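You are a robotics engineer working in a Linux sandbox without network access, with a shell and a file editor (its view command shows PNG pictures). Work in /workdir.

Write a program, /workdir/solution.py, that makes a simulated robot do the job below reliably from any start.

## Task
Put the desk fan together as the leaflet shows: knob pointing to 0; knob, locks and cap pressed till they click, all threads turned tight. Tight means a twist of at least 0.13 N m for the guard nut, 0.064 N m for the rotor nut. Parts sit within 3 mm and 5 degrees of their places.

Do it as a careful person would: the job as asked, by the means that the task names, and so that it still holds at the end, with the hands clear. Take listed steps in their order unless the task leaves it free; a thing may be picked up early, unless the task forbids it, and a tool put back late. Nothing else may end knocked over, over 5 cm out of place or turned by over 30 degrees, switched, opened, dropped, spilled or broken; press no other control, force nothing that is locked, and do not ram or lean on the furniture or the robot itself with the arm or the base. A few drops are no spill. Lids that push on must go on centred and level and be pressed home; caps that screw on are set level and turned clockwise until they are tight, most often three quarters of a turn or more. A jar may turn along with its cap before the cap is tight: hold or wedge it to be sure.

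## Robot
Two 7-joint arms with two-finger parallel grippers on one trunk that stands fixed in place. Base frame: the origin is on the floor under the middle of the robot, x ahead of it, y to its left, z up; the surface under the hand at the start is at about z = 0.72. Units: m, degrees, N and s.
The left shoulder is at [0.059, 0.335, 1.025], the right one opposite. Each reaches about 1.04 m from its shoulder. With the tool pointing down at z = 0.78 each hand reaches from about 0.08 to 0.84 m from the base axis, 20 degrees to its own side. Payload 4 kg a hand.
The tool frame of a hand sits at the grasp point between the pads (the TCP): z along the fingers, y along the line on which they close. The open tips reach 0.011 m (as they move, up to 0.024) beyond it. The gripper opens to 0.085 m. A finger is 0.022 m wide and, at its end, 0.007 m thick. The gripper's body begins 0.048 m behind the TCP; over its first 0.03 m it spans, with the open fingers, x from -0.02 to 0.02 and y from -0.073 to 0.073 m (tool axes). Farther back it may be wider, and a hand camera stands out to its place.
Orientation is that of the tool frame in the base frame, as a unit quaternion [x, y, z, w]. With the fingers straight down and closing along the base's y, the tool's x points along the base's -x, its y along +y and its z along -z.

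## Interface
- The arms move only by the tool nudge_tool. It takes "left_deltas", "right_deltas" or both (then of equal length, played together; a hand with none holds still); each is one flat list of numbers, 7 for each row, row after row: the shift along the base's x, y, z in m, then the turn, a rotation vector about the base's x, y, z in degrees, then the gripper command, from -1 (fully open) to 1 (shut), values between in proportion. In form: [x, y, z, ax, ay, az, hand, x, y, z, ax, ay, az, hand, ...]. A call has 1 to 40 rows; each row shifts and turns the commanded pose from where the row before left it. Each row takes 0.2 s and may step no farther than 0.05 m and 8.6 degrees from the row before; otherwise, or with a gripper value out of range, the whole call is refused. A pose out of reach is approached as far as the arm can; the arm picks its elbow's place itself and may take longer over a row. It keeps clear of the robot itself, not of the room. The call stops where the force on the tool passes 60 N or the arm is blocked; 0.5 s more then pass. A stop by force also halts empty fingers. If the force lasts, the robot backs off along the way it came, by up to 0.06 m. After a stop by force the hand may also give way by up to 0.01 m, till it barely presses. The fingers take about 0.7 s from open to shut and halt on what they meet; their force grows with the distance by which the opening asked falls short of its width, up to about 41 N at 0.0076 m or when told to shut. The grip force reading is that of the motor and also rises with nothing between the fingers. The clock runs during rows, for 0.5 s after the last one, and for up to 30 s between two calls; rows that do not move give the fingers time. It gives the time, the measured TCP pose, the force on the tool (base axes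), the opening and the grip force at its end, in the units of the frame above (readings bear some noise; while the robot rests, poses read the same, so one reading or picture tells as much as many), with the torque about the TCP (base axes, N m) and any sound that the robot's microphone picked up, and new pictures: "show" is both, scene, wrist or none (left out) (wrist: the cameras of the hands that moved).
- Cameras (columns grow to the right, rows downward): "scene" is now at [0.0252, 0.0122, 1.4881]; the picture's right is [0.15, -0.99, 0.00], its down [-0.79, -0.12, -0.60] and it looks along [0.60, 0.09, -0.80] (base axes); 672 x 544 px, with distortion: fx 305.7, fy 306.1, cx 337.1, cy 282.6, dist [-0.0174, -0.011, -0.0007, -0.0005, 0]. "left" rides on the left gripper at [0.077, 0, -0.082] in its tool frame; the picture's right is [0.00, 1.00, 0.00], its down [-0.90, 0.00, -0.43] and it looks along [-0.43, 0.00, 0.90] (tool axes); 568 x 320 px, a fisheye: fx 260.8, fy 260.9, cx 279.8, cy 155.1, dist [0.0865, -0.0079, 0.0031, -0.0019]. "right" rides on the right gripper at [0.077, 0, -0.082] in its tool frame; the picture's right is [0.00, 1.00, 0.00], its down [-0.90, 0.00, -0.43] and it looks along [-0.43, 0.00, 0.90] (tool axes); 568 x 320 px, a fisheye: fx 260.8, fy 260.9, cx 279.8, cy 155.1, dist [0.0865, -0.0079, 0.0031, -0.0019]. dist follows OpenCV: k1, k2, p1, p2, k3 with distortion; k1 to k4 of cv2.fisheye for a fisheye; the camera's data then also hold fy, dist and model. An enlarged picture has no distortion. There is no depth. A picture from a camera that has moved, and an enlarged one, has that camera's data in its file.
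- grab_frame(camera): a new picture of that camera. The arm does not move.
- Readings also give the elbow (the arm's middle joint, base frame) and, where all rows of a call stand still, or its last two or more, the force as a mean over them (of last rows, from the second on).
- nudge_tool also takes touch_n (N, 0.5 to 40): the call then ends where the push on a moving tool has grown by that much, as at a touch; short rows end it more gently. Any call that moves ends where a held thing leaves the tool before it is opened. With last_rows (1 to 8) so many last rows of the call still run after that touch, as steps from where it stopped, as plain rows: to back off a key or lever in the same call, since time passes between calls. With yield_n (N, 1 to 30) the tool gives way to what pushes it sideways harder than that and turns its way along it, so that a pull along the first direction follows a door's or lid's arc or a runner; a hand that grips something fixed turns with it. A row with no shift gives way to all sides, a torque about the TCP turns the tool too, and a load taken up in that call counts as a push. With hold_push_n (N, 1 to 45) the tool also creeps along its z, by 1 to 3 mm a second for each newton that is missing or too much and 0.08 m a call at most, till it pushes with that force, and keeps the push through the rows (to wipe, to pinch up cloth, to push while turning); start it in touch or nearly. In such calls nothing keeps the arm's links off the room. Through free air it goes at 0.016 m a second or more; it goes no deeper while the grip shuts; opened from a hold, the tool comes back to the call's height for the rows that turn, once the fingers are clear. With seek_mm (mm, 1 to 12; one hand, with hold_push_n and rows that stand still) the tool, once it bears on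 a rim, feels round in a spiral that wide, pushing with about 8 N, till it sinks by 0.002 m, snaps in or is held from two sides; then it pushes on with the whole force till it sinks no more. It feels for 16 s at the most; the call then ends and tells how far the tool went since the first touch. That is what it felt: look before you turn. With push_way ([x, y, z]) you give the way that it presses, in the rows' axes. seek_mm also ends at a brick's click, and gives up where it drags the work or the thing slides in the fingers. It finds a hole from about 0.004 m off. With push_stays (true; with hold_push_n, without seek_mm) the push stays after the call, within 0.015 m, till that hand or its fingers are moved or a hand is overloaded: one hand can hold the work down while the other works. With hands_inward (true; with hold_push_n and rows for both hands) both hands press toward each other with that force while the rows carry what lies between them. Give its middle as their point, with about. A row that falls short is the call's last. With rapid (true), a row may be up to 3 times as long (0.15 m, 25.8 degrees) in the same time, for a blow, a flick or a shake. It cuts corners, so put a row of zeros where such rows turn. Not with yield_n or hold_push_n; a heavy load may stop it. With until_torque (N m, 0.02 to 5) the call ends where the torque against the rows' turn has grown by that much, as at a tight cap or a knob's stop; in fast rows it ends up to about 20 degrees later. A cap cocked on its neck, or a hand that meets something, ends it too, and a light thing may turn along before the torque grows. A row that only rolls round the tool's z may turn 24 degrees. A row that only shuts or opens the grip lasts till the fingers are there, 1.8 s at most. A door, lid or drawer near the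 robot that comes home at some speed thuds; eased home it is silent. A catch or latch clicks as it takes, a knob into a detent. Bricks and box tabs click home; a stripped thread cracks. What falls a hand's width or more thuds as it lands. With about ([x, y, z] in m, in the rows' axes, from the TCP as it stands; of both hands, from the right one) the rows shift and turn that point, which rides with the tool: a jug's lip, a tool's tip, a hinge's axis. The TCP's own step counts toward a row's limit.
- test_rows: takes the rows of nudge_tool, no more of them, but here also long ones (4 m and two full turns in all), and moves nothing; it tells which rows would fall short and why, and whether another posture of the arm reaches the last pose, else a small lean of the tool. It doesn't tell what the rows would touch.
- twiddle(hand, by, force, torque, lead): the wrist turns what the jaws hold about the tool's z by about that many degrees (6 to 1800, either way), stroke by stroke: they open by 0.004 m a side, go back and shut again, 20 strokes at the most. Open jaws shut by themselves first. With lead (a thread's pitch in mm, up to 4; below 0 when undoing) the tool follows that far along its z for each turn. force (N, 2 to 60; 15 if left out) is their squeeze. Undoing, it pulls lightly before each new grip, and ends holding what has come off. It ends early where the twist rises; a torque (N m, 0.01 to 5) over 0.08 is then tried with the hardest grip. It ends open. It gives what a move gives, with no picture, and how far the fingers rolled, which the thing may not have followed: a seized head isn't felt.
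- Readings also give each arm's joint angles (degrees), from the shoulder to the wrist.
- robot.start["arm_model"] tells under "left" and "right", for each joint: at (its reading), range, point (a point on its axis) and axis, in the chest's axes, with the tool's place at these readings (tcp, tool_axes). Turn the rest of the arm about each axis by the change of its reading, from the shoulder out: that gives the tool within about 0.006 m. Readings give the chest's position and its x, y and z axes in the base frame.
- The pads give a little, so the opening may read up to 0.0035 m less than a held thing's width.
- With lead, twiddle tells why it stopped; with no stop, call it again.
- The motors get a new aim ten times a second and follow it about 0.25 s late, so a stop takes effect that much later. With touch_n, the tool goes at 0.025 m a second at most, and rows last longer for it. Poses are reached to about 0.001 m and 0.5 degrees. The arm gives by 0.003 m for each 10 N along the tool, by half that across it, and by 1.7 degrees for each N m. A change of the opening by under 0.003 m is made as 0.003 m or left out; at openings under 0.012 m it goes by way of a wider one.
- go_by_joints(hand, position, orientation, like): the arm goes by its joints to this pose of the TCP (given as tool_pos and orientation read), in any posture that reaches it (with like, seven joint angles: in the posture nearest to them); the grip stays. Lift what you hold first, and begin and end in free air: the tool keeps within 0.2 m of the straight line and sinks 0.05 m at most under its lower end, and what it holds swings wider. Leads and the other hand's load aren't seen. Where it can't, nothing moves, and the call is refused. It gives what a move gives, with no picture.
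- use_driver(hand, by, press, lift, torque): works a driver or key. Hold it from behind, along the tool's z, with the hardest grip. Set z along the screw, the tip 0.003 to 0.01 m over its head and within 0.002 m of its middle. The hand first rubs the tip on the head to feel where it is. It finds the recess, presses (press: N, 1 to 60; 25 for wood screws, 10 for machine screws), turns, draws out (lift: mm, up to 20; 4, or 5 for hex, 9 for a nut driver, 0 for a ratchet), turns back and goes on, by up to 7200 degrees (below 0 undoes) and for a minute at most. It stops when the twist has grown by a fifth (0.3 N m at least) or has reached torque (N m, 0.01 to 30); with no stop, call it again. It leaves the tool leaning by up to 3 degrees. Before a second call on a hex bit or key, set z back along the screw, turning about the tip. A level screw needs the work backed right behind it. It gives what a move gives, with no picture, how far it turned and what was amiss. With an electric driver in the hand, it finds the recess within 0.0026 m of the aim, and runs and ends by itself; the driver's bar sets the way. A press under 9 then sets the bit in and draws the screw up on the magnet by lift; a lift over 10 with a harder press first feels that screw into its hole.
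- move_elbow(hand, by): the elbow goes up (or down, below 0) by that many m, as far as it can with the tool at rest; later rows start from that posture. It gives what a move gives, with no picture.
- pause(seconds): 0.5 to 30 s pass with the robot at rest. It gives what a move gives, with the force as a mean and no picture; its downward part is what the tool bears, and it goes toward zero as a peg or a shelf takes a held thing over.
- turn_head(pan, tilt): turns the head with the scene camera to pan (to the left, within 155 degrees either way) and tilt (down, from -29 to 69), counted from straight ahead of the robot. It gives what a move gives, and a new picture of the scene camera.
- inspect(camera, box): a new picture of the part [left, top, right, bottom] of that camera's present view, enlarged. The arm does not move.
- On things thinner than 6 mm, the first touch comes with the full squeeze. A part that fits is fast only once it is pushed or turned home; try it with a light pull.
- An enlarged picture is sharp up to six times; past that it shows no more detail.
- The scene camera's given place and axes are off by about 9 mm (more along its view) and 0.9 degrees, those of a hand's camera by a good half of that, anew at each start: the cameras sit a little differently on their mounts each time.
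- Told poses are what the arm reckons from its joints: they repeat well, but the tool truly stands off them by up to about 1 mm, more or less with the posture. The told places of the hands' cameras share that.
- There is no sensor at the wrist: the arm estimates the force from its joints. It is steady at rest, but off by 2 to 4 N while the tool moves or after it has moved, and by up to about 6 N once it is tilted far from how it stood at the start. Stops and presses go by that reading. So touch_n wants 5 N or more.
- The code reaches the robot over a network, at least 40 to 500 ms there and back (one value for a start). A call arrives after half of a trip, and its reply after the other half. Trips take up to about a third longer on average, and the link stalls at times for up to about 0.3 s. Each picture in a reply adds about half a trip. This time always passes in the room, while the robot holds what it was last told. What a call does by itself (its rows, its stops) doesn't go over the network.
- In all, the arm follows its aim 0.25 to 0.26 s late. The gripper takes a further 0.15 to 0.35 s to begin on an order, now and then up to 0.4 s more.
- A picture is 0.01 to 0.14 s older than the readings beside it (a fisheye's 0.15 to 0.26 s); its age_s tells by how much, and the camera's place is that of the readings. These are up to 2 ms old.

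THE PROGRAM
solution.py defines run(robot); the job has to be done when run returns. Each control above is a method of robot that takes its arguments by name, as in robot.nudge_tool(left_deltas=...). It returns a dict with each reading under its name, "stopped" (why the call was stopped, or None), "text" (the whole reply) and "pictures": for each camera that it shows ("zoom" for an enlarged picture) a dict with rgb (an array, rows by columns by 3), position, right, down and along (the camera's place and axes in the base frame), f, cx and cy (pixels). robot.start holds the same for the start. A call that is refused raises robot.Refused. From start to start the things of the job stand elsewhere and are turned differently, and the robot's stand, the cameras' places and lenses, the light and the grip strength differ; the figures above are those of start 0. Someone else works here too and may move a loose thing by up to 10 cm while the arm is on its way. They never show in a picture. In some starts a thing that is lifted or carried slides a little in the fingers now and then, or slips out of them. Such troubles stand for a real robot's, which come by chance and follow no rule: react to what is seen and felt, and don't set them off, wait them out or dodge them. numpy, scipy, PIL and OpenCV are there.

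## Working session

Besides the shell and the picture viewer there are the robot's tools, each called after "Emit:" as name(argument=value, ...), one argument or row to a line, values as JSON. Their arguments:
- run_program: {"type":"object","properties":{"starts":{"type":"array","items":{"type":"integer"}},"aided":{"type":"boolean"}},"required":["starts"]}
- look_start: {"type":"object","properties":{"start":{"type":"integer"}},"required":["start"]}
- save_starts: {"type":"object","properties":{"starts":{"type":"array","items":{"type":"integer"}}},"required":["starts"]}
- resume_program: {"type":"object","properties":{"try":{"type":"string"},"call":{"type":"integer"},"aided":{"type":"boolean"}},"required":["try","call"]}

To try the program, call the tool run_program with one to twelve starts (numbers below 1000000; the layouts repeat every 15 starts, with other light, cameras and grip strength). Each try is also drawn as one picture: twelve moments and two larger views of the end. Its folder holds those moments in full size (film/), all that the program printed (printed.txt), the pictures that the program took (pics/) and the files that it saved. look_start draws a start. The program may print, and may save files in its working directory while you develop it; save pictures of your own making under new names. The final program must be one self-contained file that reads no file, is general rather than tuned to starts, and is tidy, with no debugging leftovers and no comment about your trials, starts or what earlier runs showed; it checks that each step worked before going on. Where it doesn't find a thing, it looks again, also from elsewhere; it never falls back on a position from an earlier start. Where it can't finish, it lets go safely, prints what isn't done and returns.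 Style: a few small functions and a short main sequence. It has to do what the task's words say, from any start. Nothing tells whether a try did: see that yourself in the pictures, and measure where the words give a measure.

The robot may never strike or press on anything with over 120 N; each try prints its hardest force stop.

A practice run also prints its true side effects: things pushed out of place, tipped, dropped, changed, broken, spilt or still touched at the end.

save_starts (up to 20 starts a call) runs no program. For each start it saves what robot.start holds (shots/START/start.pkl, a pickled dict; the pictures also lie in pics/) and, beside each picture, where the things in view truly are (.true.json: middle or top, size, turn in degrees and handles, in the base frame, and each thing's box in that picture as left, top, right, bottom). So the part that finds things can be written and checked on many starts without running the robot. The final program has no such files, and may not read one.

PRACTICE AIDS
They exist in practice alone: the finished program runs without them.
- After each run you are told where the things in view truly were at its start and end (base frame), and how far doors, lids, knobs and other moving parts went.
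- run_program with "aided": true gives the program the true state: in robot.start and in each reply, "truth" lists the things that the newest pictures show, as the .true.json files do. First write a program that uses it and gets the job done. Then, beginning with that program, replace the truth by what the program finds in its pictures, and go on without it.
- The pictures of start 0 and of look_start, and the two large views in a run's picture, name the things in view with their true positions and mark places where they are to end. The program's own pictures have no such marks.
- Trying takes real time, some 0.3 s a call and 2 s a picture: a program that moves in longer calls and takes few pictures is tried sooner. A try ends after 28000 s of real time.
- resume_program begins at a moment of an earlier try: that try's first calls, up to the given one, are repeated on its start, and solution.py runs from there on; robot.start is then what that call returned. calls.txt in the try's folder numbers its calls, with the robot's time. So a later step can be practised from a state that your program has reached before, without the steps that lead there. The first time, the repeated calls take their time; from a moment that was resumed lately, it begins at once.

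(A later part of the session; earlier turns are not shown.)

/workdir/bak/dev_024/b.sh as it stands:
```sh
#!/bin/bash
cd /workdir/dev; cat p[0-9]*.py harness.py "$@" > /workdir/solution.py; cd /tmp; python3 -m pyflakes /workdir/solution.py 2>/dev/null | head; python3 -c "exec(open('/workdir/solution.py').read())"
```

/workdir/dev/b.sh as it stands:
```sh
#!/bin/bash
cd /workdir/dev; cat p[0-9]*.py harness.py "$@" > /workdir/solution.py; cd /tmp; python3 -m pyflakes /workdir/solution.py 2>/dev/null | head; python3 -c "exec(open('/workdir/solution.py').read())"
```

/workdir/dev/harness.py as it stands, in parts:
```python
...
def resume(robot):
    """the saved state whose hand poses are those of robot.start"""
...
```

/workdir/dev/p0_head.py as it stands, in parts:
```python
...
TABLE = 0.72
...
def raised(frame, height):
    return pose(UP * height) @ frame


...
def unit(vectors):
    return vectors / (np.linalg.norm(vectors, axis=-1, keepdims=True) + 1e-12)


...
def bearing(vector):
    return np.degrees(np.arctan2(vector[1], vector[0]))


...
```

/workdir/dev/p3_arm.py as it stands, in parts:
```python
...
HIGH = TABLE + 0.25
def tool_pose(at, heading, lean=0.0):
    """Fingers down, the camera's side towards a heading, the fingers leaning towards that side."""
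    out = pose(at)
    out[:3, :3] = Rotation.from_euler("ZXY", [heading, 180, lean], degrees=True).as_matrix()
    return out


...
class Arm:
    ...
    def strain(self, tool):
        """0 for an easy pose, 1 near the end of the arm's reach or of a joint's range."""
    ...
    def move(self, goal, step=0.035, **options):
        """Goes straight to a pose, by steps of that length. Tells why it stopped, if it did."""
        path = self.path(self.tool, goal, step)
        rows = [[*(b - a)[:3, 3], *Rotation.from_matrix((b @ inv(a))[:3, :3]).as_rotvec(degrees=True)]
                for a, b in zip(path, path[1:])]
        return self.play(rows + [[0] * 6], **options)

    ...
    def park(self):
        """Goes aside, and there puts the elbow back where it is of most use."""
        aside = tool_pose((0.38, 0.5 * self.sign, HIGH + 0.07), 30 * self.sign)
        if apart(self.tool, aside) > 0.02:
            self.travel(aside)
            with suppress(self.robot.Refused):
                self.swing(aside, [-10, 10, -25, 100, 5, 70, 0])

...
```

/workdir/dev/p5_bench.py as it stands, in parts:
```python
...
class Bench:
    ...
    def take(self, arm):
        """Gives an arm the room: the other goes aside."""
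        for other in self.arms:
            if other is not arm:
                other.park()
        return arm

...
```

```bash
cd /workdir/dev; cat p7_main.py harness.py e_drop.py e_flip2.py /tmp/o.py sm.sh fl.sh lg.sh
```

```text
# ---------------------------------------------------------------- the job

STEPS = [
    Step(KNOB, at(*STEM, 28.5), 9.5, 9.5, 5.5, (DIGITS, pose())),
    Step(REAR_GUARD, at(0, 0, 100), 56, 4.4, 6, (MOTOR, pose())),
    Step(GUARD_NUT, at(0, 0, 104.6), 52, 10.5, 9.8, (SHAFT, pose())),
    Step(ROTOR, at(0, 0, 122.2), 34, 25, 3, (SHAFT, pose())),
    Step(ROTOR_NUT, at(0, 0, 148.3), 8, 8, 6.8, (ROTOR, at(0, 0, 122.2))),
    Step(FRONT_GUARD, at(0, 0, 144), 14, 14, 4),
    *[Step(LOCK, at(*corner, 149.2), 9, 9, 5, (PIN, at(*corner, 149.2, 90 * turn)))
      for turn, corner in enumerate(CORNERS)],
    Step(CAP, at(0, 0, 186), 7, 7, 4)]


def sits_right(way, error):
    """Whether a part that lies off its seat by some error is ready to be fastened."""
    shape = way.step.shape
    height, tilt = (2.2, 1.3) if shape.radius > 0.1 else (way.step.rest + 2, 6)
    pointer = wrap(yaw_of(way.seat @ error)) if shape is KNOB else 0
    return error[2, 3] < height * MM and tilt_of(error) < tilt and abs(pointer) < 2.5


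def put_on(bench, steps):
    """Brings a part to its seat. Gives the plan that it followed and the pose where it lies."""
    stand_up(bench, steps[0].shape)
    way = choose(bench, steps)
    pick(bench, way)
    target = sight_seat(bench, way.arm, way.step, way.seat)
    lower(way.arm, way.step, target)
    thing = release(bench, way.arm)
    view = way.arm.look(thing.shape, thing.pose)
    thing.pose = confirm([view], thing.shape, thing.pose, (1, 1, 2, 2, 2, 3))
    log('released', thing.shape.name, pstr(inv(target) @ thing.pose))  #DBG
    tr(bench, way.arm, thing.shape, thing.pose)  #DBG
    if not sits_right(way, inv(target) @ thing.pose):
        raise Trouble(f"the {thing.shape.name} does not sit right")
    bench.loose.remove(thing)
    bench.doubts = []
    return way, thing.pose, target


def fasten(bench, way, where, target):
    shape, arm = way.step.shape, way.arm
    if shape in THREADS:
        arm = tighten(bench, shape, where, target)
    elif shape in (KNOB, LOCK, CAP):
        arm = press(bench, shape, where)
    bench.mounted.append((shape, way.seat))
    bench.find_fan(arm)
    tr(bench, arm, shape, where)  #DBG


def let_go(bench):
    """Lays a part that is still held back where it came from, and lifts the hands clear."""
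    for arm in bench.arms:
        if arm.load:
            with suppress(Trouble):
                arm.rise()
                set_down(bench, arm, arm.origin)
        if arm.tool[2, 3] < HIGH - 0.01:
            arm.load = None
            arm.grip(max(arm.opening, arm.width + 8 * MM))
        arm.rise()


def look_again(bench):
    """After a mishap: looks at the fan, and wherever a part may have moved or fallen."""
    for arm in bench.arms:
        if arm.spill is not None:
            bench.doubts, arm.spill = [arm.spill, *bench.doubts], None
    if bench.trays:
        bench.find_fan(bench.nearest(bench.base[:3, 3]))
        for where in bench.doubts:
            bench.overview(where[:3, 3])


def insist(bench, action, *details, tries=10):
    """Repeats an action till it works, and after each failure looks at how things stand."""
    for attempt in range(tries):
        try:
            if attempt:
                let_go(bench)
                look_again(bench)
            return action(bench, *details)
        except (Trouble, bench.robot.Refused) as trouble:
            print(f"Trying again: {trouble}.") if "purpose" not in str(trouble) else 0  #DBG
            #DBG3 print(f"Trying again: {trouble}.")
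            log('TROUBLE', trouble, bench.robot.n)  #DBG
    raise Lost("it failed too often")


def run(robot):
    robot = Spy(robot); SPY.append(robot)  #DBG
    if robot.start.get('t', 0) == 0:  #DBG
      bench, steps = Bench(robot), list(STEPS)  #DBG2
    if robot.start.get('t', 0) > 0: bench = resume(robot.r); steps = [s for s in STEPS if not any(s.shape is a and abs(s.seat - b)[:3, 3].max() < 3e-3 for a, b in bench.mounted)]  #DBG
    try:
        if bench.base is None:  #DBG
          insist(bench, Bench.survey, tries=2)  #DBG2
          save_state(bench, 'survey')  #DBG
        while steps:
            way, *poses = insist(bench, put_on, [s for s in steps if s.shape is steps[0].shape])
            insist(bench, fasten, way, *poses, tries=3)
            steps.remove(way.step)
            save_state(bench, f's{10 - len(steps)}')  #DBG
        print("The fan is put together.")
    except Lost as reason:
        print(f"Giving up: {reason}. Not done:", ", ".join(step.shape.name for step in steps))
    with suppress(Trouble):
        let_go(bench)
        bench.take(None)


# ================================================================ development only
import pickle, os, sys, time
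np.set_printoptions(precision=4, suppress=True, linewidth=200)
LOGF = open('log.txt', 'w')
def log(*a):
    print(*a, file=LOGF); LOGF.flush()
def pstr(T):
    return f"({T[0,3]*1000:.1f},{T[1,3]*1000:.1f},{T[2,3]*1000:.1f}) yaw {yaw_of(T):.1f} tilt ({np.degrees(T[0,2]):.1f},{np.degrees(T[1,2]):.1f})"
class Spy:
    def __init__(s, robot, n=0):
        s.r, s.n, s.start, s.Refused, s.truth = robot, n, robot.start, robot.Refused, robot.start.get('truth')
        s.t = robot.start.get('t', 0)
    def __getattr__(s, name):
        f = getattr(s.r, name)
        def call(**k):
            s.n += 1
            r = f(**k)
            s.t = r.get('t', s.t)
            if r.get('truth') is not None and r.get('pictures'): s.truth = r['truth']
            if name not in ('inspect', 'grab_frame'):
                side = k.get('hand') or ('left' if 'left_deltas' in k else 'right')
                opts = {a: b for a, b in k.items() if not a.endswith('deltas')}
                extra = [l for l in r['text'].split('\n') if not l.startswith(('left_', 'right_', 't:', 'chest', 'head')) and 'joints allow' not in l and 'stops so far' not in l]
                if side + '_tool_pos' in r:
                    R = Rotation.from_quat(r[side + '_orientation']).as_matrix()
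                    log(f"  #{s.n} {s.t:.0f}s {name[:5]} {side[0]} {opts or ''} p={np.round(np.array(r[side+'_tool_pos'])*1000,1).tolist()} h={wrap(bearing(R[:,1])+90):.1f} F={r[side+'_force']} T={r[side+'_wrist_torque']} w={r[side+'_grip_width']*1000:.1f} g={r[side+'_grasp_force']} q={np.round(r[side+'_joint angles']).astype(int).tolist()}".replace(', ', ','), *[e[:300] for e in extra])
                else: log(f"  #{s.n} {name}", r['text'][:400])
            return r
        return call
def truth(robot, name):
    robot.grab_frame(camera='scene')
    return [t for t in robot.truth if t['name'] == name]
def truth_pose(t):
    T = pose([*t['centre'][:2], t['foot_top_z'][0]], t['yaw'])
    return T @ pose((0, .04, 0)) if t['name'] == 'desk fan base' else T
def keep(view, name, **more):
    cv2.imwrite(name + '.png', view.rgb[..., ::-1])
    hand = None
    hand = None
    pickle.dump(dict(told=view.told, camera=view.camera, f=view.focal, centre=view.centre, hand=hand, **more), open(name + '.pkl', 'wb'))
def overlay(view, shape, where, name=None, text='', im=None, colour=(0, 0, 255)):
    if im is None: im = np.ascontiguousarray(view.rgb[..., ::-1]).copy()
    pts, _, _ = visible_edges(view, shape, where)
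    for u in view.project(pts):
        cv2.circle(im, (int(round(u[0]*8)), int(round(u[1]*8))), 8, colour, -1, cv2.LINE_AA, 3)
    cv2.putText(im, text, (4, im.shape[0]-8), 0, 0.45, (0, 255, 0), 1)
    if name: cv2.imwrite(name, im)
    return im
SEQ = [0]
_fit, _search = fit, search
QUIET = [0]
def fit(views, shape, guess, spread, about=None, starts=120):
    f = _fit(views, shape, guess, spread, about, starts)
    if not QUIET[0] and starts == 120 and SPY:
        SEQ[0] += 1
        n = f'f{SPY[0].n:04d}_{SEQ[0]%100:02d}_{shape.name.replace(" ", "")}'
        d = inv(guess) @ f.pose
        log(f'fit {n} {f.score:.2f} {pstr(f.pose)} moved {np.round((f.pose-guess)[:3,3]*1000,1).tolist()} {yaw_of(d):.1f}')
        cv2.imwrite(n + '.jpg', overlay(views[-1], shape, f.pose, text=f'{f.score:.2f}'))
    return f
SPY = []
PLANS = {}
_view = Arm.view
def _v(s, point, radius, held=False):
    v = _view(s, point, radius, held)
    if SPY:
        h = (s.tool, s.width)
        pickle.dump(dict(told=v.told, camera=v.camera, f=v.focal, centre=v.centre, hand=h), open(f'v{SPY[0].n:04d}.pkl', 'wb')); cv2.imwrite(f'v{SPY[0].n:04d}.png', v.rgb[..., ::-1])
    return v
Arm.view = _v
SHAPES = {k: v for k, v in list(globals().items()) if isinstance(v, Shape)}
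SHAPES.update({'D' + d.name: d for d in FALLEN.values()})
def save_state(b, tag):
    nm = lambda sh: [k for k, v in SHAPES.items() if v is sh][0]
    d = {k: v for k, v in b.__dict__.items() if k not in ('robot', 'arms', 'loose', 'mounted')}
    d['loose'] = [(nm(t.shape), t.pose) for t in b.loose]; d['mounted'] = [(nm(s), T) for s, T in b.mounted]
    d['arms'] = [{k: v for k, v in a.__dict__.items() if k not in ('robot', 'reply', 'load')} for a in b.arms]; d['n'] = b.robot.n
    pickle.dump(d, open(f'state_{tag}.pkl', 'wb')); log(f'=== {tag} call {b.robot.n} t={b.robot.t:.0f}')
def load_state(robot, fn):
    d = pickle.load(open(fn, 'rb')); b = Bench.__new__(Bench); spy = Spy(robot, d.pop('n')); SPY.append(spy)
    arms = []
    for x in d['arms']:
        a = Arm.__new__(Arm); a.__dict__.update(x); a.robot = spy; a.load = a.spill = None; a.note(robot.start); arms.append(a)
    b.doubts = []; b.misses = []; b.__dict__.update(d); SPY[:] = [spy]; b.robot, b.arms = spy, arms
    b.loose = [Thing(SHAPES[k], T) for k, T in d['loose']]; b.mounted = [(SHAPES[k], T) for k, T in d['mounted']]
    return b
def tr(b, arm, shape, where):
    v = arm.look(shape, where) if arm else None
    if b.robot.truth: log('TRUE', *[(t['name'][-9:], t['centre'][:2], t['foot_top_z'][0], t['yaw'], t.get('tilt')) for t in b.robot.truth if t['name'] == 'desk fan base' or t['name'] == TNAMES[shape.name] and np.linalg.norm(t['centre'][:2] - where[:2, 3]) < 0.05])
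    return v
TNAMES={'base':'desk fan base','rear guard':'rear fan guard','front guard':'front fan guard','rotor':'fan rotor','guard nut':'guard nut','rotor nut':'rotor nut','knob':'speed knob','lock':'guard lock','cap':'centre cap'}
def resume(robot):
    """the saved state whose hand poses are those of robot.start"""
    import glob
    best = None
    for fn in sorted(glob.glob('/workdir/runs/*/state_*.pkl')):
        d = pickle.load(open(fn, 'rb'))
        e = sum(abs(a['tool'][:3, 3] - robot.start[a['side'] + '_tool_pos']).sum() for a in d['arms'])
        tag = os.path.basename(fn)[6:-4]
        ts = [float(l.split('t=')[1]) for l in open(os.path.dirname(fn) + '/log.txt') if l.startswith(f'=== {tag} ')]
        e += abs(ts[-1] - robot.start['t']) / 1000 if ts else 1
        if best is None or e <= best[0]: best = e, fn
    log('resumed', best)
    return load_state(robot, best[1])
def drop_one(bench, shape, rng):
    step = [s for s in STEPS if s.shape is shape][0]
    way = choose(bench, [step]); pick(bench, way); arm = way.arm
    h = rng.uniform(0.02, 0.14)
    to = unit((bench.base @ way.seat - arm.tool)[:2, 3]) * rng.uniform(0, 0.05) * (h > 0.07)
    arm.move(pose([*to, h]) @ arm.tool, 0.02)
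    arm.opening = way.opening
    arm.load, arm.spill = None, arm.tool @ inv(arm.load.hold)
    arm.play([[*to / 5, 0.015, 0, 0, 4]] * 4)
    arm.play([[0] * 6] * 5)
    raise Trouble('dropped on purpose')

def mend(bench, shape, flag, rng):
    if flag: flag.pop(); drop_one(bench, shape, rng)
    stand_up(bench, shape)

def true_of(bench, shape):
    bench.take(None); bench.robot.grab_frame(camera='scene')
    return [(t['centre'], t.get('tilt')) for t in bench.robot.truth if t['name'] == TNAMES[shape.name] and (t.get('tilt') or shape is not LOCK)]

def run(robot):
    bench = resume(robot); rng = np.random.default_rng(SEED)
    for shape in ORDER:
        n = bench.robot.n; log('=== drop', shape.name)
        try: insist(bench, mend, shape, [1], rng); res = 'ok'
        except Lost as e: res = f'LOST {e}'; let_go(bench)
        print(shape.name, res, n, bench.robot.n, true_of(bench, shape))
        if res != 'ok': ORDER[:] = [s if s is not shape else CAP if shape is not CAP else LOCK for s in ORDER]
def spoil(bench, shape):
    """practice only: turns an upright part over, by pretending that it is upside down"""
    thing = [t for t in bench.loose if t.shape is shape][0]; D = FALLEN[shape]
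    thing.shape, thing.pose = D, thing.pose @ D.flip
    turn_up(bench, thing)
    if D.height / D.radius > 0.8:
        t = bench.loose.pop(); examine(bench, D, t.pose); t = bench.loose[-1]; t.pose = t.pose @ D.flip; turn_up(bench, t)
    raise Trouble('turned on purpose')

def mend(bench, shape, flag, rng):
    if flag: flag.pop(); spoil(bench, shape)
    stand_up(bench, shape)
SEED=1; ORDER=[CAP,GUARD_NUT,CAP,GUARD_NUT,LOCK,ROTOR_NUT,KNOB]
#!/bin/bash
# sm.sh dir from : summary lines
sed -n "/${2:-.}/,/${3:-@@@}/p" /workdir/runs/$1/log.txt | grep -E "^(plan|turn|examined|forgot|landed|released|tightened|touch|pressed|TROUBLE|===|X ${X})|twidd.*stopped|heard|left the tool|hardest" | sed -E 's/ tilt \(-?0.0,-?0.0\)//g; s/\{.hand.*rolled:/ /; s/ strain.*room/ room/; s/p=.*q=\[[-0-9,]*\]//' | cut -c1-${W:-110}
#!/bin/bash
grep -E "^(=== drop|TROUBLE|plan turn|turn|examined|forgot|TRUE)" /workdir/runs/$1/log.txt | sed -E "s/\(' fan base'[^)]*\) //; s/ yaw [-0-9.]+ tilt \([^)]*\)//; s/\('[a-z ]+', \[/[/g; s/, [-0-9.]+, ([0-9]+)\)/ \1/g" | awk '/^TRUE/{printf " %s", substr($0,6,70); next} {printf "\n%s", $0}' | sed -E 's/\.[0-9]([,)])/\1/g; s/examined/ex/; s/plan turn/pl/' | cut -c1-${W:-150}
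#!/bin/bash
# lg.sh dir from-pattern : log without the plain moves
sed -n "/${2:-.}/,/${3:-@@@}/p" /workdir/runs/$1/log.txt | grep -v -E '^  #[0-9]+ [0-9]+s (nudge|go_by) [lr] (\{.hand.*\})? p=.*q=\[[-0-9,]*\]$' | sed -E 's/ q=\[[-0-9,]*\]//; s/ T=\[[^]]*\]//; s/the commanded pose is now the measured one//; s/np.float64//g' | cut -c1-${W:-210}
```

```bash
cd /workdir/dev; ls ../runs | tail -5; W=170 ./fl.sh 031_start110 | head -70; echo; grep -n -B6 "no way there" ../runs/031_start110/log.txt | grep -E "nudge|go_by|turn|TROUBLE" | cut -c1-230 | head -40
```

```text
027_start110
028_start110
029_start111
030_start110
031_start110

=== drop cap
pl cap 2.2 right lean -40 roll -126 width 42 at (797,-244,736)
turn 117 to lean 77 roll 62 room 10 (699,-252,761)
TROUBLE it found no way there; nothing moved 152
ex cap (796,-243,724) tilt 0 score 0.96 ring 0.10 end 1.00 True [0.796, -0.242], 0.724 0
=== drop guard nut
pl guard nut 3.7 left lean -30 roll 94 width 47 at (705,281,738)
turn 115 to lean 85 roll -42 room 6 (574,388,774)
TROUBLE it found no way there; nothing moved 188
ex guard nut (704,281,724) tilt 0 score 0.60 ring 0.39 end 1.00 True [0.704, 0.282], 0.724 0
=== drop cap
pl cap 2.2 right lean -40 roll -111 width 42 at (796,-243,736)
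turn 117 to lean 77 roll 62 room 10 (699,-252,761)
TROUBLE it found no way there; nothing moved 220
ex cap (798,-245,724) tilt 0 score 0.95 ring 0.09 end 1.00 True [0.798, -0.243], 0.724 0
=== drop guard nut
pl guard nut 3.7 left lean -30 roll 94 width 47 at (704,281,738)
TROUBLE the guard nut is not where it was 250
forgot guard nut (703,285,740) 0.04
ex guard nut (629,343,724) tilt 0 score 0.67 ring 0.36 end 1.00 True [0.629, 0.344], 0.724 0
=== drop lock
pl lock 0.8 right lean -40 roll -92 width 16 at (614,-303,734)
turn 90 to lean 50 roll 61 room 9 (698,-254,732)
ex lock (701,-242,730) tilt 98 score 0.91 ring 0.74 end 0.78 False [0.699, -0.246], 0.721 90
pl lock 0.8 right lean -10 roll 61 width 16 at (696,-256,728)
turn 73 to lean 63 roll 61 room 6 (700,-248,727)
TROUBLE turned on purpose 306
forgot lock (697,-247,727) 0.35
ex lock (694,-254,740) tilt 180 score 0.96 ring 0.81 end -1.00 False [0.695, -0.252], 0.724 180
pl lock 0.6 right lean -30 roll -86 width 16 at (694,-254,740)
turn 90 to lean 60 roll 62 room 8 (699,-254,732)
ex lock (697,-258,729) tilt 80 score 0.94 ring 0.30 end 0.81 False [0.701, -0.248], 0.721 90
pl lock 0.7 right lean -10 roll 60 width 16 at (697,-258,729)
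turn 73 to lean 63 roll 61 room 6 (702,-248,727)
TROUBLE it found no way there; nothing moved 356
ex lock (697,-259,728) tilt 81 score 0.91 ring 0.37 end -0.76 False [0.701, -0.249], 0.721 90
pl lock 0.7 right lean -10 roll 61 width 16 at (697,-259,728)
turn 73 to lean 63 roll 61 room 6 (702,-248,726)
TROUBLE it found no way there; nothing moved 389
ex lock (698,-259,729) tilt 81 score 0.91 ring 0.39 end -0.76 False [0.701, -0.249], 0.721 90
pl lock 0.7 right lean -10 roll 61 width 16 at (698,-259,729)
turn 73 to lean 63 roll 61 room 6 (702,-248,726)
TROUBLE it found no way there; nothing moved 422
ex lock (699,-259,728) tilt 81 score 0.91 ring 0.30 end -0.76 False [0.702, -0.249], 0.721 90
pl lock 0.7 right lean -10 roll 61 width 16 at (699,-259,728)
turn 73 to lean 63 roll 61 room 6 (702,-248,727)
TROUBLE it found no way there; nothing moved 455
ex lock (700,-259,728) tilt 81 score 0.98 ring 0.37 end 0.80 False [0.703, -0.249], 0.721 90
pl lock 0.7 right lean -10 roll 62 width 16 at (700,-259,728)
turn 73 to lean 63 roll 61 room 6 (702,-248,727)
TROUBLE it found no way there; nothing moved 488
ex lock (700,-259,728) tilt 81 score 0.92 ring 0.33 end 0.79 False [0.703, -0.249], 0.721 90
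pl lock 0.7 right lean -10 roll 61 width 16 at (700,-259,728)
turn 73 to lean 63 roll 61 room 6 (702,-248,725)
TROUBLE it found no way there; nothing moved 521
ex lock (700,-258,729) tilt 82 score 0.91 ring 0.31 end -0.76 False [0.703, -0.248], 0.721 90
pl lock 0.7 right lean -10 roll 62 width 16 at (700,-258,729)
turn 73 to lean 63 roll 61 room 6 (702,-249,727)
TROUBLE it found no way there; nothing moved 554
ex lock (700,-257,728) tilt 81 score 0.93 ring 0.27 end 0.80 False [0.703, -0.247], 0.721 90
pl lock 0.7 right lean -10 roll 62 width 16 at (700,-257,728)
turn 73 to lean 63 roll 61 room 6 (702,-247,725)
TROUBLE it found no way there; nothing moved 587
ex lock (700,-258,728) tilt 81 score 0.97 ring 0.34 end 0.79 False [0.704, -0.247], 0.721 90
pl lock 0.7 right lean -10 roll 63 width 16 at (700,-258,728)
turn 73 to lean 63 roll 61 room 6 (701,-248,726)
TROUBLE it found no way there; nothing moved 620
=== drop rotor nut
pl rotor nut 0.6 left lean -30 roll 108 width 28 at (779,281,739)

19-  #148 266s nudge r  p=[789.4,-253.5,778.5] h=-119.5 F=[-0.3,-2.1,-0.2] T=[0.18,0.0,-0.06] w=41.9 g=43.5 q=[-10,66,-4,60,-47,49,-80]
22-turn 117 to lean 77 roll 62 room 10 (699.0,-252.3,761.5) yaw -254.3 tilt (19.5,47.0)
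23-  #150 270s nudge r  p=[789.0,-253.9,969.1] h=-119.7 F=[-2.0,-2.9,0.2] T=[0.31,-0.12,-0.17] w=41.9 g=43.3 q=[-8,52,1,52,-42,66,-97]
24-  #151 272s nudge r  p=[767.9,-257.4,968.5] h=-93.8 F=[0.7,-1.9,1.3] T=[0.13,0.25,0.01] w=41.9 g=43.9 q=[-6,72,5,2,-33,105,-96] right hand out of reach, approached as far as the arm can: row 6 (row 6: joint 4 at its end (1 is a
25:TROUBLE it found no way there; nothing moved 152
68-  #184 333s nudge l  p=[704.0,295.1,781.9] h=91.3 F=[1.2,0.3,-1.5] T=[-0.11,0.06,-0.07] w=48.0 g=43.5 q=[-11,64,-2,56,-31,68,-67]
71-turn 115 to lean 85 roll -42 room 6 (574.9,388.1,774.8) yaw -124.2 tilt (42.5,-29.3)
72-  #186 336s nudge l  p=[704.3,294.9,969.8] h=91.3 F=[0.8,0.1,-2.3] T=[-0.18,0.05,-0.12] w=48.0 g=43.5 q=[-11,54,0,43,-30,89,-78]
73-  #187 341s nudge l  p=[561.4,396.8,969.8] h=7.2 F=[0.8,0.7,0.0] T=[-0.11,-0.01,-0.01] w=48.0 g=43.5 q=[-14,19,-8,103,4,39,-3]
74:TROUBLE it found no way there; nothing moved 188
128-turn 117 to lean 77 roll 62 room 10 (699.1,-252.4,761.9) yaw -234.6 tilt (18.8,47.1)
129-  #218 399s nudge r  p=[793.2,-255.0,969.0] h=-104.3 F=[-1.2,-2.5,0.8] T=[0.12,0.06,-0.07] w=40.8 g=43.2 q=[-11,65,-4,26,-37,87,-94]
130-  #219 401s nudge r  p=[784.5,-255.1,969.2] h=-97.0 F=[-1.1,-2.5,0.6] T=[0.24,-0.07,-0.15] w=40.8 g=43.5 q=[-9,74,0,2,-37,102,-97] right hand out of reach, approached as far as the arm can: row 2 (row 2: joint 4 at its end (1 
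131:TROUBLE it found no way there; nothing moved 220
346-  #352 672s nudge r  p=[702.0,-246.8,782.7] h=67.6 F=[-0.9,-1.9,-1.2] T=[0.21,-0.17,0.02] w=14.7 g=44.0 q=[9,66,-7,46,15,75,51]
349-turn 73 to lean 63 roll 61 room 6 (702.0,-248.3,727.8) yaw 68.5 tilt (2.9,6.8)
350-  #354 675s nudge r  p=[702.2,-246.5,969.9] h=67.6 F=[1.4,-1.1,-1.4] T=[0.24,0.26,-0.13] w=14.7 g=43.8 q=[10,60,-7,23,15,103,56]
351-  #355 678s nudge r  p=[694.5,-265.2,970.1] h=6.5 F=[0.1,-2.6,0.3] T=[0.39,0.15,0.12] w=14.7 g=44.4 q=[5,34,-1,76,0,49,1]
352:TROUBLE it found no way there; nothing moved 356
397-turn 73 to lean 63 roll 61 room 6 (702.0,-248.7,726.8) yaw 68.0 tilt (1.1,8.4)
398-  #387 738s nudge r  p=[702.6,-248.4,970.4] h=67.7 F=[0.2,-0.3,-0.7] T=[0.21,0.07,-0.05] w=14.7 g=43.9 q=[8,61,-20,22,26,104,54]
399-  #388 742s nudge r  p=[695.6,-265.3,969.9] h=6.4 F=[-0.6,-0.7,-1.3] T=[0.13,-0.04,0.1] w=14.7 g=44.1 q=[-4,36,-17,75,14,51,-9]
400:TROUBLE it found no way there; nothing moved 389
445-turn 73 to lean 63 roll 61 room 6 (702.6,-248.7,726.8) yaw 68.6 tilt (1.3,8.8)
446-  #420 800s nudge r  p=[702.4,-247.7,969.5] h=68.0 F=[0.3,-1.6,-0.6] T=[0.26,0.17,0.08] w=14.7 g=44.1 q=[8,61,-20,23,26,104,54]
447-  #421 803s nudge r  p=[695.7,-264.2,970.5] h=6.4 F=[-1.8,-1.5,0.4] T=[0.24,-0.13,0.08] w=14.7 g=43.8 q=[-4,36,-17,76,14,50,-9]
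448:TROUBLE it found no way there; nothing moved 422
490-  #451 859s nudge r  p=[703.6,-247.9,781.2] h=69.2 F=[-0.5,-2.2,-0.6] T=[0.34,-0.19,-0.05] w=14.7 g=43.4 q=[4,67,-21,45,29,77,47]
493-turn 73 to lean 63 roll 61 room 6 (702.2,-248.6,727.7) yaw 67.9 tilt (3.4,7.0)
494-  #453 862s nudge r  p=[703.2,-247.8,970.1] h=69.2 F=[1.5,-1.7,-0.5] T=[0.29,0.39,-0.01] w=14.7 g=43.8 q=[8,61,-20,22,26,104,55]
495-  #454 866s nudge r  p=[695.7,-264.9,971.0] h=6.3 F=[-1.0,0.1,-0.2] T=[0.04,-0.14,0.01] w=14.7 g=44.0 q=[-4,36,-17,75,14,51,-9]
496:TROUBLE it found no way there; nothing moved 455
538-  #484 921s nudge r  p=[705.3,-248.3,782.7] h=68.8 F=[-1.2,-1.7,-1.4] T=[0.29,-0.08,-0.09] w=14.7 g=44.3 q=[4,67,-21,45,28,77,47]
541-turn 73 to lean 63 roll 61 room 6 (702.5,-248.5,727.2) yaw 68.1 tilt (3.0,6.9)
542-  #486 924s nudge r  p=[704.7,-248.0,969.3] h=68.8 F=[0.7,-1.2,-2.0] T=[0.17,0.16,-0.1] w=14.7 g=43.7 q=[8,61,-20,22,26,104,55]
543-  #487 928s nudge r  p=[696.5,-264.8,970.8] h=6.3 F=[-0.8,-1.9,-0.5] T=[0.26,0.03,0.13] w=14.7 g=44.3 q=[-4,36,-17,75,14,50,-9]
544:TROUBLE it found no way there; nothing moved 488
585-  #517 983s nudge r  p=[705.3,-247.4,781.8] h=69.0 F=[-0.5,-1.6,-0.5] T=[0.2,-0.03,-0.1] w=14.7 g=43.9 q=[4,68,-21,44,28,78,47]
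588-turn 73 to lean 63 roll 61 room 6 (702.0,-248.9,725.9) yaw 67.6 tilt (2.9,7.7)
589-  #519 986s nudge r  p=[705.0,-247.6,969.8] h=68.9 F=[-1.1,-1.2,-0.5] T=[0.11,-0.17,0.12] w=14.7 g=44.2 q=[8,62,-20,21,26,104,55]
```

```bash
cd /workdir/runs; for d in 022* 023* 024* 029*; do echo -n "$d: $(grep -c 'out of reach' $d/log.txt)  "; done; echo; grep -h "out of reach" 024*/log.txt | cut -c1-260 | head -12; grep -h -E "^  #.*(go_by|nudge)" 028*/log.txt | grep -E "q=\[[-0-9]+,[-0-9]+,[-0-9]+,[-0-9]+,-?1[0-9][0-9]" | cut -c1-200 | head -8
```

```text
022_start20: 1  023_start101: 0  023_start102: 0  023_start104: 0  023_start105: 0  023_start106: 0  023_start107: 0  024_start104: 13  024_start105: 0  024_start106: 0  024_start107: 0  024_start108: 0  024_start109: 0  024_start110: 1  024_start111: 0  024_start112: 0  024_start113: 0  029_start111: 3  
  #251 576s nudge l  p=[723.6,62.9,977.4] h=-78.1 F=[1.5,-1.6,1.2] T=[0.22,0.24,-0.23] w=35.5 g=0.2 q=[18,68,-27,4,19,103,56] left hand out of reach, approached as far as the arm can: row 10 (row 10: joint 4 at its end (1 is at the shoulder); short by 0.006 m 
  #252 576s nudge l  p=[723.7,63.2,974.7] h=-79.5 F=[1.5,-1.8,0.4] T=[0.24,0.3,0.12] w=35.5 g=0.1 q=[19,70,-26,1,19,104,58] left hand out of reach, approached as far as the arm can: row 1 (row 1: joint 4 at its end (1 is at the shoulder); short by 0.009 m and 
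  #288 633s nudge l  p=[721.9,62.3,978.1] h=-78.5 F=[0.6,-1.4,0.9] T=[0.2,0.06,-0.03] w=35.5 g=0.0 q=[18,69,-26,3,18,104,57] left hand out of reach, approached as far as the arm can: row 10 (row 10: joint 4 at its end (1 is at the shoulder); short by 0.006 m a
  #289 634s nudge l  p=[722.2,63.1,975.2] h=-80.0 F=[0.1,-1.3,0.5] T=[0.16,-0.02,-0.07] w=35.5 g=0.1 q=[19,69,-25,2,18,104,58] left hand out of reach, approached as far as the arm can: row 1 (row 1: joint 4 at its end (1 is at the shoulder); short by 0.009 m a
  #325 691s nudge l  p=[722.9,62.5,978.2] h=-77.0 F=[0.5,-1.4,-0.1] T=[0.28,0.12,0.0] w=36.3 g=0.0 q=[18,69,-26,2,19,104,56] left hand out of reach, approached as far as the arm can: row 9 (row 9: joint 4 at its end (1 is at the shoulder); short by 0.003 m and
  #326 692s nudge l  p=[723.4,62.6,974.9] h=-78.3 F=[0.5,-0.7,-0.7] T=[0.3,0.1,-0.01] w=36.3 g=0.0 q=[18,70,-26,2,19,104,57] left hand out of reach, approached as far as the arm can: row 1 (row 1: joint 4 at its end (1 is at the shoulder); short by 0.009 m and
  #334 710s nudge r  p=[775.0,-145.3,984.0] h=142.1 F=[1.1,-0.6,0.9] T=[0.16,0.29,0.12] w=35.9 g=0.0 q=[20,69,-24,2,38,100,125] right hand out of reach, approached as far as the arm can: row 24 (row 24: joint 4 at its end (1 is at the shoulder); short by 0.013
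  #335 712s nudge r  p=[810.2,-113.6,928.7] h=157.9 F=[0.2,-0.2,0.7] T=[0.08,0.23,0.24] w=35.9 g=0.0 q=[20,74,-18,2,30,91,138] right hand out of reach, approached as far as the arm can: row 3 (row 3: joint 4 at its end (1 is at the shoulder); short by 0.022 m 
  #337 714s nudge r  p=[823.4,-101.4,906.6] h=164.2 F=[1.3,0.7,0.8] T=[-0.09,0.35,0.12] w=35.9 g=0.1 q=[20,76,-16,2,26,87,144] right hand out of reach, approached as far as the arm can: row 2 (row 2: joint 4 at its end (1 is at the shoulder); short by 0.03 m a
  #338 718s nudge r {'touch_n': 8} p=[837.7,-88.3,867.3] h=171.1 F=[0.8,0.4,-1.0] T=[-0.1,0.26,0.24] w=35.9 g=0.1 q=[21,79,-1,1,10,83,151] right hand out of reach, approached as far as the arm can: row 10 (row 10: joint 4 at its end (1 is at the shoulder); sho
  #339 721s nudge r {'touch_n': 7} p=[847.6,-79.1,833.9] h=176.0 F=[0.5,0.0,-0.5] T=[-0.07,0.18,0.23] w=35.9 g=0.0 q=[21,81,19,1,-11,79,155] right hand out of reach, approached as far as the arm can: row 13 (row 13: joint 4 at its end (1 is at the shoulder); s
  #344 728s nudge r  p=[849.6,-77.3,841.4] h=177.7 F=[1.7,0.3,-0.7] T=[-0.12,0.31,0.25] w=8.2 g=0.1 q=[21,81,25,1,-18,79,157] right hand out of reach, approached as far as the arm can: row 2 (row 2: joint 4 at its end (1 is at the shoulder); short by 0.019 m a
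  #147 272s nudge l  p=[561.3,323.9,889.6] h=-1.6 F=[1.2,0.1,0.5] T=[-0.05,0.19,0.1] w=26.9 g=43.7 q=[46,53,72,145,-141,69,124] left hand out of reach, approached as far as the arm can: row 6 (row 6: 
  #148 274s nudge l  p=[560.1,323.8,890.6] h=-44.7 F=[0.6,-0.1,0.9] T=[0.1,0.13,0.02] w=26.9 g=43.9 q=[9,56,60,125,-103,102,154]
  #149 276s nudge l  p=[561.1,323.4,778.5] h=-45.0 F=[1.2,-0.4,1.1] T=[0.11,0.12,-0.13] w=26.9 g=43.3 q=[4,72,50,122,-114,104,164]
  #150 280s nudge l {'touch_n': 6} p=[561.5,323.9,747.5] h=-45.0 F=[1.4,-1.0,3.4] T=[0.21,0.17,-0.16] w=26.9 g=43.7 q=[3,76,47,121,-117,104,166]
  #151 282s nudge l  p=[561.5,324.0,746.1] h=-45.1 F=[1.5,-0.1,1.7] T=[0.26,0.24,-0.24] w=38.4 g=0.1 q=[3,76,47,120,-117,104,166]
  #152 284s nudge l  p=[560.6,323.8,889.7] h=-45.0 F=[0.4,-0.1,-0.4] T=[0.13,0.02,-0.05] w=38.4 g=0.0 q=[9,56,59,125,-103,101,154]
  #153 286s nudge l  p=[560.5,323.4,890.4] h=-15.1 F=[0.6,-1.4,0.4] T=[0.13,0.27,0.18] w=38.4 g=0.2 q=[22,48,52,145,-136,82,150] left hand out of reach, approached as far as the arm can: row 5 (row 5:
  #271 538s nudge r  p=[695.7,-214.4,890.0] h=10.6 F=[-1.0,-3.4,1.2] T=[0.19,0.12,0.19] w=52.0 g=0.0 q=[56,99,106,122,-147,87,67]
```

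```bash
cd /workdir/dev; cat > e_roll.py <<'EOF'
def run(robot):
    bench = resume(robot); bench.take(None)
    arm = bench.arms[0]
    out = open('res.txt', 'w')
    for (x, y), lean, roll in product([(0.56, 0.3), (0.68, 0.42), (0.76, 0.25)], (63, 85), (-75, -50, -25, 0, 25, 50, 75)):
        spot = np.array([x, y, TABLE + 0.14]); h = bearing(spot - arm.shoulder) + roll
        hub = np.r_[(arm.shoulder + 0.5 * unit((spot - arm.shoulder) * (1, 1, 0)))[:2], HIGH]
        goal = tool_pose(spot, h, lean); qs = []; bad = ''
        for k, way in enumerate([tool_pose(hub, h, 10), raised(goal, 0.11), goal, raised(goal, 0.11), tool_pose(hub, h, 10)]):
            s = arm.move(way)
            if 'out of reach' in arm.reply['text'] or s: bad += str(k)
            if k in (2, 4): qs.append(np.round(arm.reply['left_joint angles']).astype(int).tolist())
        print(x, y, lean, roll, f'{arm.strain(goal):.1f}', bad or '-', *qs, file=out); out.flush()
        arm.park()
EOF
./b.sh e_roll.py
```

```text
(no output)
```

Emit:
resume_program(
  try="024_start110",
  call=63,
  aided=true,
)

```text
start 110: the program ran to its end; ended at 810 s after 296 calls; force stops 0; side effects: none; picture: runs/032_start110/film.png
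truly, at the start (base frame, m): desk fan base middle [0.585, 0.096, 0.798], turned -32.0 degrees; rear fan guard middle [0.552, 0.37, 0.753], turned -90.0 degrees; fan rotor middle [0.75, 0.405, 0.737], turned -45.0 degrees; front fan guard middle [0.552, -0.17, 0.748], turned -90.0 degrees; speed knob middle [0.771, -0.071, 0.732], turned -45.0 degrees; guard nut middle [0.705, 0.282, 0.731], turned -90.0 degrees; rotor nut middle [0.78, 0.282, 0.732], turned -90.0 degrees; guard lock middle [0.673, -0.093, 0.731], turned -166.0 degrees; guard lock middle [0.756, -0.3, 0.727], turned -129.0 degrees; guard lock middle [0.615, -0.304, 0.727], turned 111.0 degrees; guard lock middle [0.718, -0.133, 0.731], turned -70.0 degrees; centre cap middle [0.796, -0.242, 0.73], turned 153.0 degrees; guard draining tray middle [0.64, -0.17, 0.726], turned -90.0 degrees; rotor draining tray middle [0.64, 0.37, 0.726], turned -90.0 degrees
truly, at the end (base frame, m): desk fan base middle [0.585, 0.096, 0.798], turned -32.0 degrees; rear fan guard middle [0.552, 0.37, 0.753], turned -90.0 degrees; fan rotor middle [0.75, 0.405, 0.737], turned -45.0 degrees; front fan guard middle [0.552, -0.17, 0.748], turned -90.0 degrees; speed knob middle [0.771, -0.071, 0.732], turned -45.0 degrees; guard nut middle [0.705, 0.282, 0.731], turned -90.0 degrees; rotor nut middle [0.78, 0.282, 0.732], turned -90.0 degrees; guard lock middle [0.673, -0.093, 0.731], turned -166.0 degrees; guard lock middle [0.756, -0.3, 0.727], turned -129.0 degrees; guard lock middle [0.615, -0.304, 0.727], turned 111.0 degrees; guard lock middle [0.718, -0.133, 0.731], turned -70.0 degrees; centre cap middle [0.796, -0.242, 0.73], turned 153.0 degrees; cabinet top panel middle [0.534, -0.715, 0.74], turned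 -94.0 degrees; rotor draining tray middle [0.64, 0.37, 0.726], turned -90.0 degrees
truly, parts that move: left teal door pivot pin slides from 0 (shut) to 8 (open) mm: -0 at the start, -0 to -0 on the way, -0 at the end; right pink door handle screw turns from 0 (shut) to 720 (open) degrees: 0 at the start, 0 to 0 on the way, 0 at the end; right pink door pivot pin slides from 0 (shut) to 8 (open) mm: -0 at the start, -0 to -0 on the way, -0 at the end; left pink door pivot pin slides from 0 (shut) to 8 (open) mm: -0 at the start, -0 to -0 on the way, -0 at the end
```

```bash
cat /workdir/runs/032_start110/res.txt | sed 's/, /,/g'
```

```text
0.56 0.3 63 -75 0.2 - [-55,66,-47,92,-23,52,120] [-21,31,-29,84,5,66,73]
0.56 0.3 63 -50 0.0 - [-69,72,-63,117,-28,11,118] [-17,27,-23,88,4,60,49]
0.56 0.3 63 -25 1.3 - [-63,72,-62,137,5,-37,71] [-15,26,-23,91,7,56,20]
0.56 0.3 63 0 1.9 2 [-46,68,-85,145,-36,-83,70] [-39,56,-93,92,-116,-85,130]
0.56 0.3 63 25 1.3 - [14,49,-18,139,131,78,-176] [-28,33,-54,91,37,64,-56]
0.56 0.3 63 50 0.0 - [64,55,41,120,78,31,-160] [5,25,-5,90,11,60,-60]
0.56 0.3 63 75 0.2 - [44,55,15,95,54,66,-143] [8,28,-2,85,12,66,-86]
0.56 0.3 85 -75 0.2 - [-59,84,-52,86,-27,62,130] [-21,31,-29,84,5,66,73]
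0.56 0.3 85 -50 0.0 - [-77,97,-66,112,-28,20,136] [-18,28,-24,88,4,60,49]
0.56 0.3 85 -25 1.1 - [-75,103,-62,134,35,-36,80] [-14,25,-22,92,6,55,22]
0.56 0.3 85 0 1.8 123 [-19,24,-27,145,-9,-51,14] [26,25,34,94,-18,56,17]
0.56 0.3 85 25 1.1 2 [10,62,-32,140,130,118,-175] [-36,47,-79,91,56,78,-70]
0.56 0.3 85 50 0.0 - [72,76,43,116,75,43,-175] [7,25,-2,90,10,60,-60]
0.56 0.3 85 75 0.2 - [50,70,19,89,58,79,-152] [8,28,-2,85,12,66,-85]
0.68 0.42 63 -75 0.2 - [-52,72,-42,65,-25,64,113] [-30,30,-24,84,3,65,75]
0.68 0.42 63 -50 0.0 - [-65,72,-57,95,-30,21,113] [-27,27,-20,89,1,59,51]
0.68 0.42 63 -25 0.0 - [-64,73,-64,115,-5,-25,76] [-19,24,-12,92,0,55,26]
0.68 0.42 63 0 0.4 - [-3,47,8,126,5,-56,-8] [-17,24,-13,93,7,54,-5]
0.68 0.42 63 25 0.0 - [52,76,73,119,22,-28,-94] [-10,24,-7,93,9,55,-32]
0.68 0.42 63 50 0.0 - [37,58,33,98,72,36,-142] [-4,25,0,90,10,59,-59]
0.68 0.42 63 75 0.2 - [28,65,23,68,45,69,-123] [-1,28,3,84,9,66,-84]
0.68 0.42 85 -75 0.2 - [-55,87,-48,59,-33,73,123] [-30,30,-24,84,2,65,76]
0.68 0.42 85 -50 0.0 - [-72,94,-68,92,-31,26,132] [-27,27,-20,88,1,60,51]
0.68 0.42 85 -25 0.0 - [-75,106,-75,115,23,-26,84] [-18,24,-10,92,0,56,27]
0.68 0.42 85 0 0.4 - [-2,66,8,126,-2,-97,-8] [-20,24,-16,92,8,55,-6]
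0.68 0.42 85 25 0.0 - [62,109,82,119,-5,-26,-105] [-12,24,-9,92,10,56,-34]
0.68 0.42 85 50 0.0 - [41,72,32,95,82,55,-162] [-5,25,-2,89,11,60,-60]
0.68 0.42 85 75 0.2 2 [33,77,30,63,53,79,-132] [-1,28,3,85,9,66,-83]
0.76 0.25 63 -75 0.5 - [-28,81,-45,40,-19,74,103] [-18,31,-30,84,6,65,72]
0.76 0.25 63 -50 0.0 - [-42,75,-57,78,-18,27,98] [-17,28,-26,89,4,59,48]
0.76 0.25 63 -25 0.0 - [-41,70,-57,100,6,-16,59] [-10,25,-19,92,4,55,23]
0.76 0.25 63 0 0.0 - [11,50,7,110,4,-43,-7] [-3,24,-12,93,6,54,-4]
0.76 0.25 63 25 0.0 - [61,79,75,104,38,-23,-112] [1,24,-12,92,12,56,-35]
0.76 0.25 63 50 0.0 - [42,61,25,81,67,42,-129] [6,26,-8,89,14,60,-63]
0.76 0.25 63 75 0.5 - [35,74,18,44,46,78,-113] [9,28,-5,85,13,66,-87]
0.76 0.25 85 -75 0.8 - [-30,94,-54,32,-28,83,111] [-18,31,-30,84,6,66,72]
0.76 0.25 85 -50 0.0 - [-49,97,-73,76,-20,31,118] [-16,28,-25,89,4,59,48]
0.76 0.25 85 -25 0.0 - [-51,102,-75,101,32,-22,69] [-9,24,-18,92,4,55,23]
0.76 0.25 85 0 0.0 - [12,66,8,112,-1,-83,-7] [-3,24,-13,93,7,54,-6]
0.76 0.25 85 25 0.0 - [69,109,87,105,2,-19,-111] [-2,24,-16,92,14,56,-37]
0.76 0.25 85 50 0.0 2 [48,71,30,81,81,57,-149] [6,26,-8,89,13,61,-61]
0.76 0.25 85 75 0.8 - [38,87,25,35,57,88,-119] [10,28,-4,85,13,66,-87]
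```

```bash
cd /workdir/runs; awk '/TROUBLE it found no way there; nothing moved 356/{f=1} f&&/^(fit|tumbled|examined)/{print; n++} n>16{exit}' 031_start110/log.txt | cut -c1-200; echo; grep -E "^(tumbled|examined) rotor nut" 031_start110/log.txt | cut -c1-220 | tail -8
```

```text
fit f0368_25_rearguard 0.81 (605.5,128.6,820.0) yaw -32.3 tilt (0.0,0.0) moved [-0.2, -1.3, -0.0] -0.1
fit f0372_26_tray 0.91 (642.1,-172.6,720.2) yaw -270.0 tilt (0.0,0.0) moved [-0.2, -0.1, -0.1] -0.0
fit f0375_27_lock 0.68 (703.0,-244.9,731.5) yaw -110.2 tilt (-19.8,-53.8) moved [0.0, -0.2, -0.2] 0.0
fit f0375_28_lock 0.89 (702.8,-246.3,731.3) yaw -111.3 tilt (-20.7,-52.8) moved [-0.1, -1.5, -0.3] -0.6
fit f0375_29_lock 0.91 (702.8,-246.5,731.1) yaw -111.5 tilt (-20.8,-52.6) moved [-0.0, -0.2, -0.3] 0.0
tumbled lock ('(702.8,-246.5,731.1) yaw -111.5 tilt (-20.8,-52.6)', 0.91)
fit f0375_30_underside 0.37 (702.8,-246.7,733.0) yaw -111.5 tilt (-20.8,-52.6) moved [0.0, -0.2, 2.0] 0.0
examined lock (697.5,-259.9,728.8) yaw 68.5 tilt (20.8,52.6) tilt 81 score 0.91 ring 0.37 end -0.76 False
fit f0379_31_lock 0.75 (697.4,-259.4,728.6) yaw 68.0 tilt (21.3,52.5) moved [-0.2, 0.5, -0.2] -0.1
fit f0379_32_lock 0.77 (697.2,-259.7,727.8) yaw 67.7 tilt (21.5,52.3) moved [-0.3, 0.2, -1.0] -0.1
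fit f0383_33_lock 0.88 (697.2,-259.4,729.7) yaw 68.0 tilt (21.3,52.4) moved [-0.2, 0.0, 1.1] -0.0
fit f0383_34_lock 0.91 (697.3,-258.9,730.1) yaw 67.9 tilt (21.4,52.4) moved [-0.1, 0.5, 1.5] -0.0
fit f0383_35_lock 0.76 (697.4,-259.0,730.0) yaw 67.9 tilt (21.4,52.4) moved [0.2, 0.4, 0.3] -0.0
fit f0383_36_lock 0.78 (697.5,-258.7,730.3) yaw 67.8 tilt (21.5,52.4) moved [0.3, 0.7, 0.6] -0.0
fit f0386_37_lock 0.88 (697.9,-259.7,760.5) yaw 68.7 tilt (20.5,52.7) moved [0.8, -0.2, -0.1] -0.7
fit f0386_38_lock 0.93 (698.1,-259.6,760.6) yaw 69.7 tilt (19.7,53.1) moved [1.0, -0.2, 0.1] -0.5
fit f0386_39_lock 0.93 (698.3,-259.7,760.6) yaw 69.9 tilt (19.5,53.2) moved [0.1, -0.0, 0.0] -0.1

tumbled rotor nut
tumbled rotor nut ('(583.4,409.2,737.7) yaw -212.5 tilt (-48.3,30.8)', 0.81) ('(696.7,483.3,737.7) yaw -84.9 tilt (5.1,-57.1)', 0.18) ('(665.1,363.3,737.8) yaw -72.3 tilt (17.4,-54.6)', 0.16) ('(673.4,465.0,737.8) yaw -2
tumbled rotor nut ('(580.3,415.0,732.3) yaw -216.7 tilt (-45.8,34.3)', 0.3) ('(585.4,409.2,738.6) yaw -214.9 tilt (-46.9,32.5)', 0.38) ('(605.6,453.5,737.8) yaw -47.1 tilt (39.0,-42.0)', 0.14) ('(558.0,428.3,737.7) yaw -
examined rotor nut (585.4,409.2,738.6) yaw -214.9 tilt (-46.9,32.5) tilt 84 score 0.38 ring 0.89 end -0.57 False
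tumbled rotor nut ('(577.3,414.4,737.7) yaw -215.6 tilt (-46.6,33.3)', 0.18) ('(573.6,416.8,737.7) yaw -32.5 tilt (48.3,-30.7)', 0.4) ('(558.9,448.7,738.6) yaw 2.0 tilt (56.9,2.0)', 0.15) ('(557.7,427.2,737.7) yaw -95.5 
examined rotor nut (586.8,408.4,738.0) yaw -212.5 tilt (-48.3,30.7) tilt 91 score 0.40 ring 0.94 end 0.71 False
tumbled rotor nut ('(580.9,416.4,738.4) yaw -180.0 tilt (-1.7,0.0)', 0.49)
examined rotor nut (580.8,415.1,724.2) yaw 41.8 tilt (0.0,0.0) tilt 0 score 0.49 ring 0.02 end -1.00 True
```

```bash
cd /workdir/runs/031_start110; grep -E "^(fit.*rotornut|examined rotor)" log.txt | tail -42 | cut -c1-100 | awk '$3>0.5 || /exam/' | tail -16; cat ../../dev/crop.py
```

```text
fit f0804_29_rotornut 0.53 (580.3,415.0,732.3) yaw -216.7 tilt (-45.8,34.3) moved [-0.1, -0.3, -0.1]
fit f0804_31_rotornut 0.57 (585.4,409.4,738.5) yaw -215.0 tilt (-46.8,32.6) moved [-0.2, -0.9, 0.8] 
fit f0804_32_rotornut 0.57 (585.4,409.2,738.6) yaw -214.9 tilt (-46.9,32.5) moved [0.1, -0.2, 0.1] 0
examined rotor nut (585.4,409.2,738.6) yaw -214.9 tilt (-46.9,32.5) tilt 84 score 0.38 ring 0.89 end
fit f0808_41_rotornut 0.52 (573.6,416.9,737.7) yaw -33.0 tilt (48.0,-31.2) moved [-0.0, -0.3, -0.0] 
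fit f0808_42_rotornut 0.53 (573.6,416.8,737.7) yaw -32.5 tilt (48.3,-30.7) moved [-0.0, -0.1, 0.0] -
examined rotor nut (586.8,408.4,738.0) yaw -212.5 tilt (-48.3,30.7) tilt 91 score 0.40 ring 0.94 end
fit f0812_50_rotornut 0.53 (584.2,409.6,736.7) yaw -210.5 tilt (-49.4,29.0) moved [-2.6, 1.2, -1.4] 
fit f0812_51_rotornut 0.56 (584.4,409.5,736.3) yaw -210.1 tilt (-49.6,28.7) moved [0.2, -0.1, -0.3] 
fit f0816_53_rotornut 0.59 (585.1,411.2,737.6) yaw -210.4 tilt (-49.4,28.9) moved [0.7, 1.7, 1.2] 0.
fit f0816_54_rotornut 0.59 (585.1,411.2,737.5) yaw -210.5 tilt (-49.4,29.1) moved [-0.0, 0.1, -0.1] 
fit f0816_56_rotornut 0.51 (584.0,411.3,737.8) yaw -211.0 tilt (-49.1,29.5) moved [-1.1, 0.1, 0.3] 0
fit f0819_59_rotornut 0.51 (585.1,412.1,768.7) yaw -208.3 tilt (-50.5,27.1) moved [0.1, 0.1, 0.1] -0
examined rotor nut (580.8,415.1,724.2) yaw 41.8 tilt (0.0,0.0) tilt 0 score 0.49 ring 0.02 end -1.00
import cv2,glob,sys,numpy as np
ims=[]
for p in sys.argv[1:]:
    f=sorted(glob.glob(p+'*jpg'))[0]; im=cv2.imread(f); n=f.split('/')[-1][1:5]; d=f[:f.rfind('/')+1]
    raw=cv2.imread(f'{d}v{n}.png'); r=(im[...,2].astype(int)-im[...,1]>150)&(im[...,0]<60); r[-25:]=0; y,x=np.nonzero(r)
    h=max(int(max(np.ptp(np.percentile(x,[2,98])),np.ptp(np.percentile(y,[2,98])))*0.65),60); h=min(h,284); cy,cx=(int(np.clip(np.median(a),h,568-h)) for a in (y,x))
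    ims.append(np.vstack([cv2.resize(a[cy-h:cy+h,cx-h:cx+h],(280,280),interpolation=cv2.INTER_CUBIC) for a in (raw,im)]))
cv2.imwrite('/tmp/m.png',np.hstack(ims))
```

```bash
cd /workdir/runs/031_start110; python3 ../../dev/crop.py f0804_32 f0808_42 f0816_54 f0819_59
```

```text
(no output)
```

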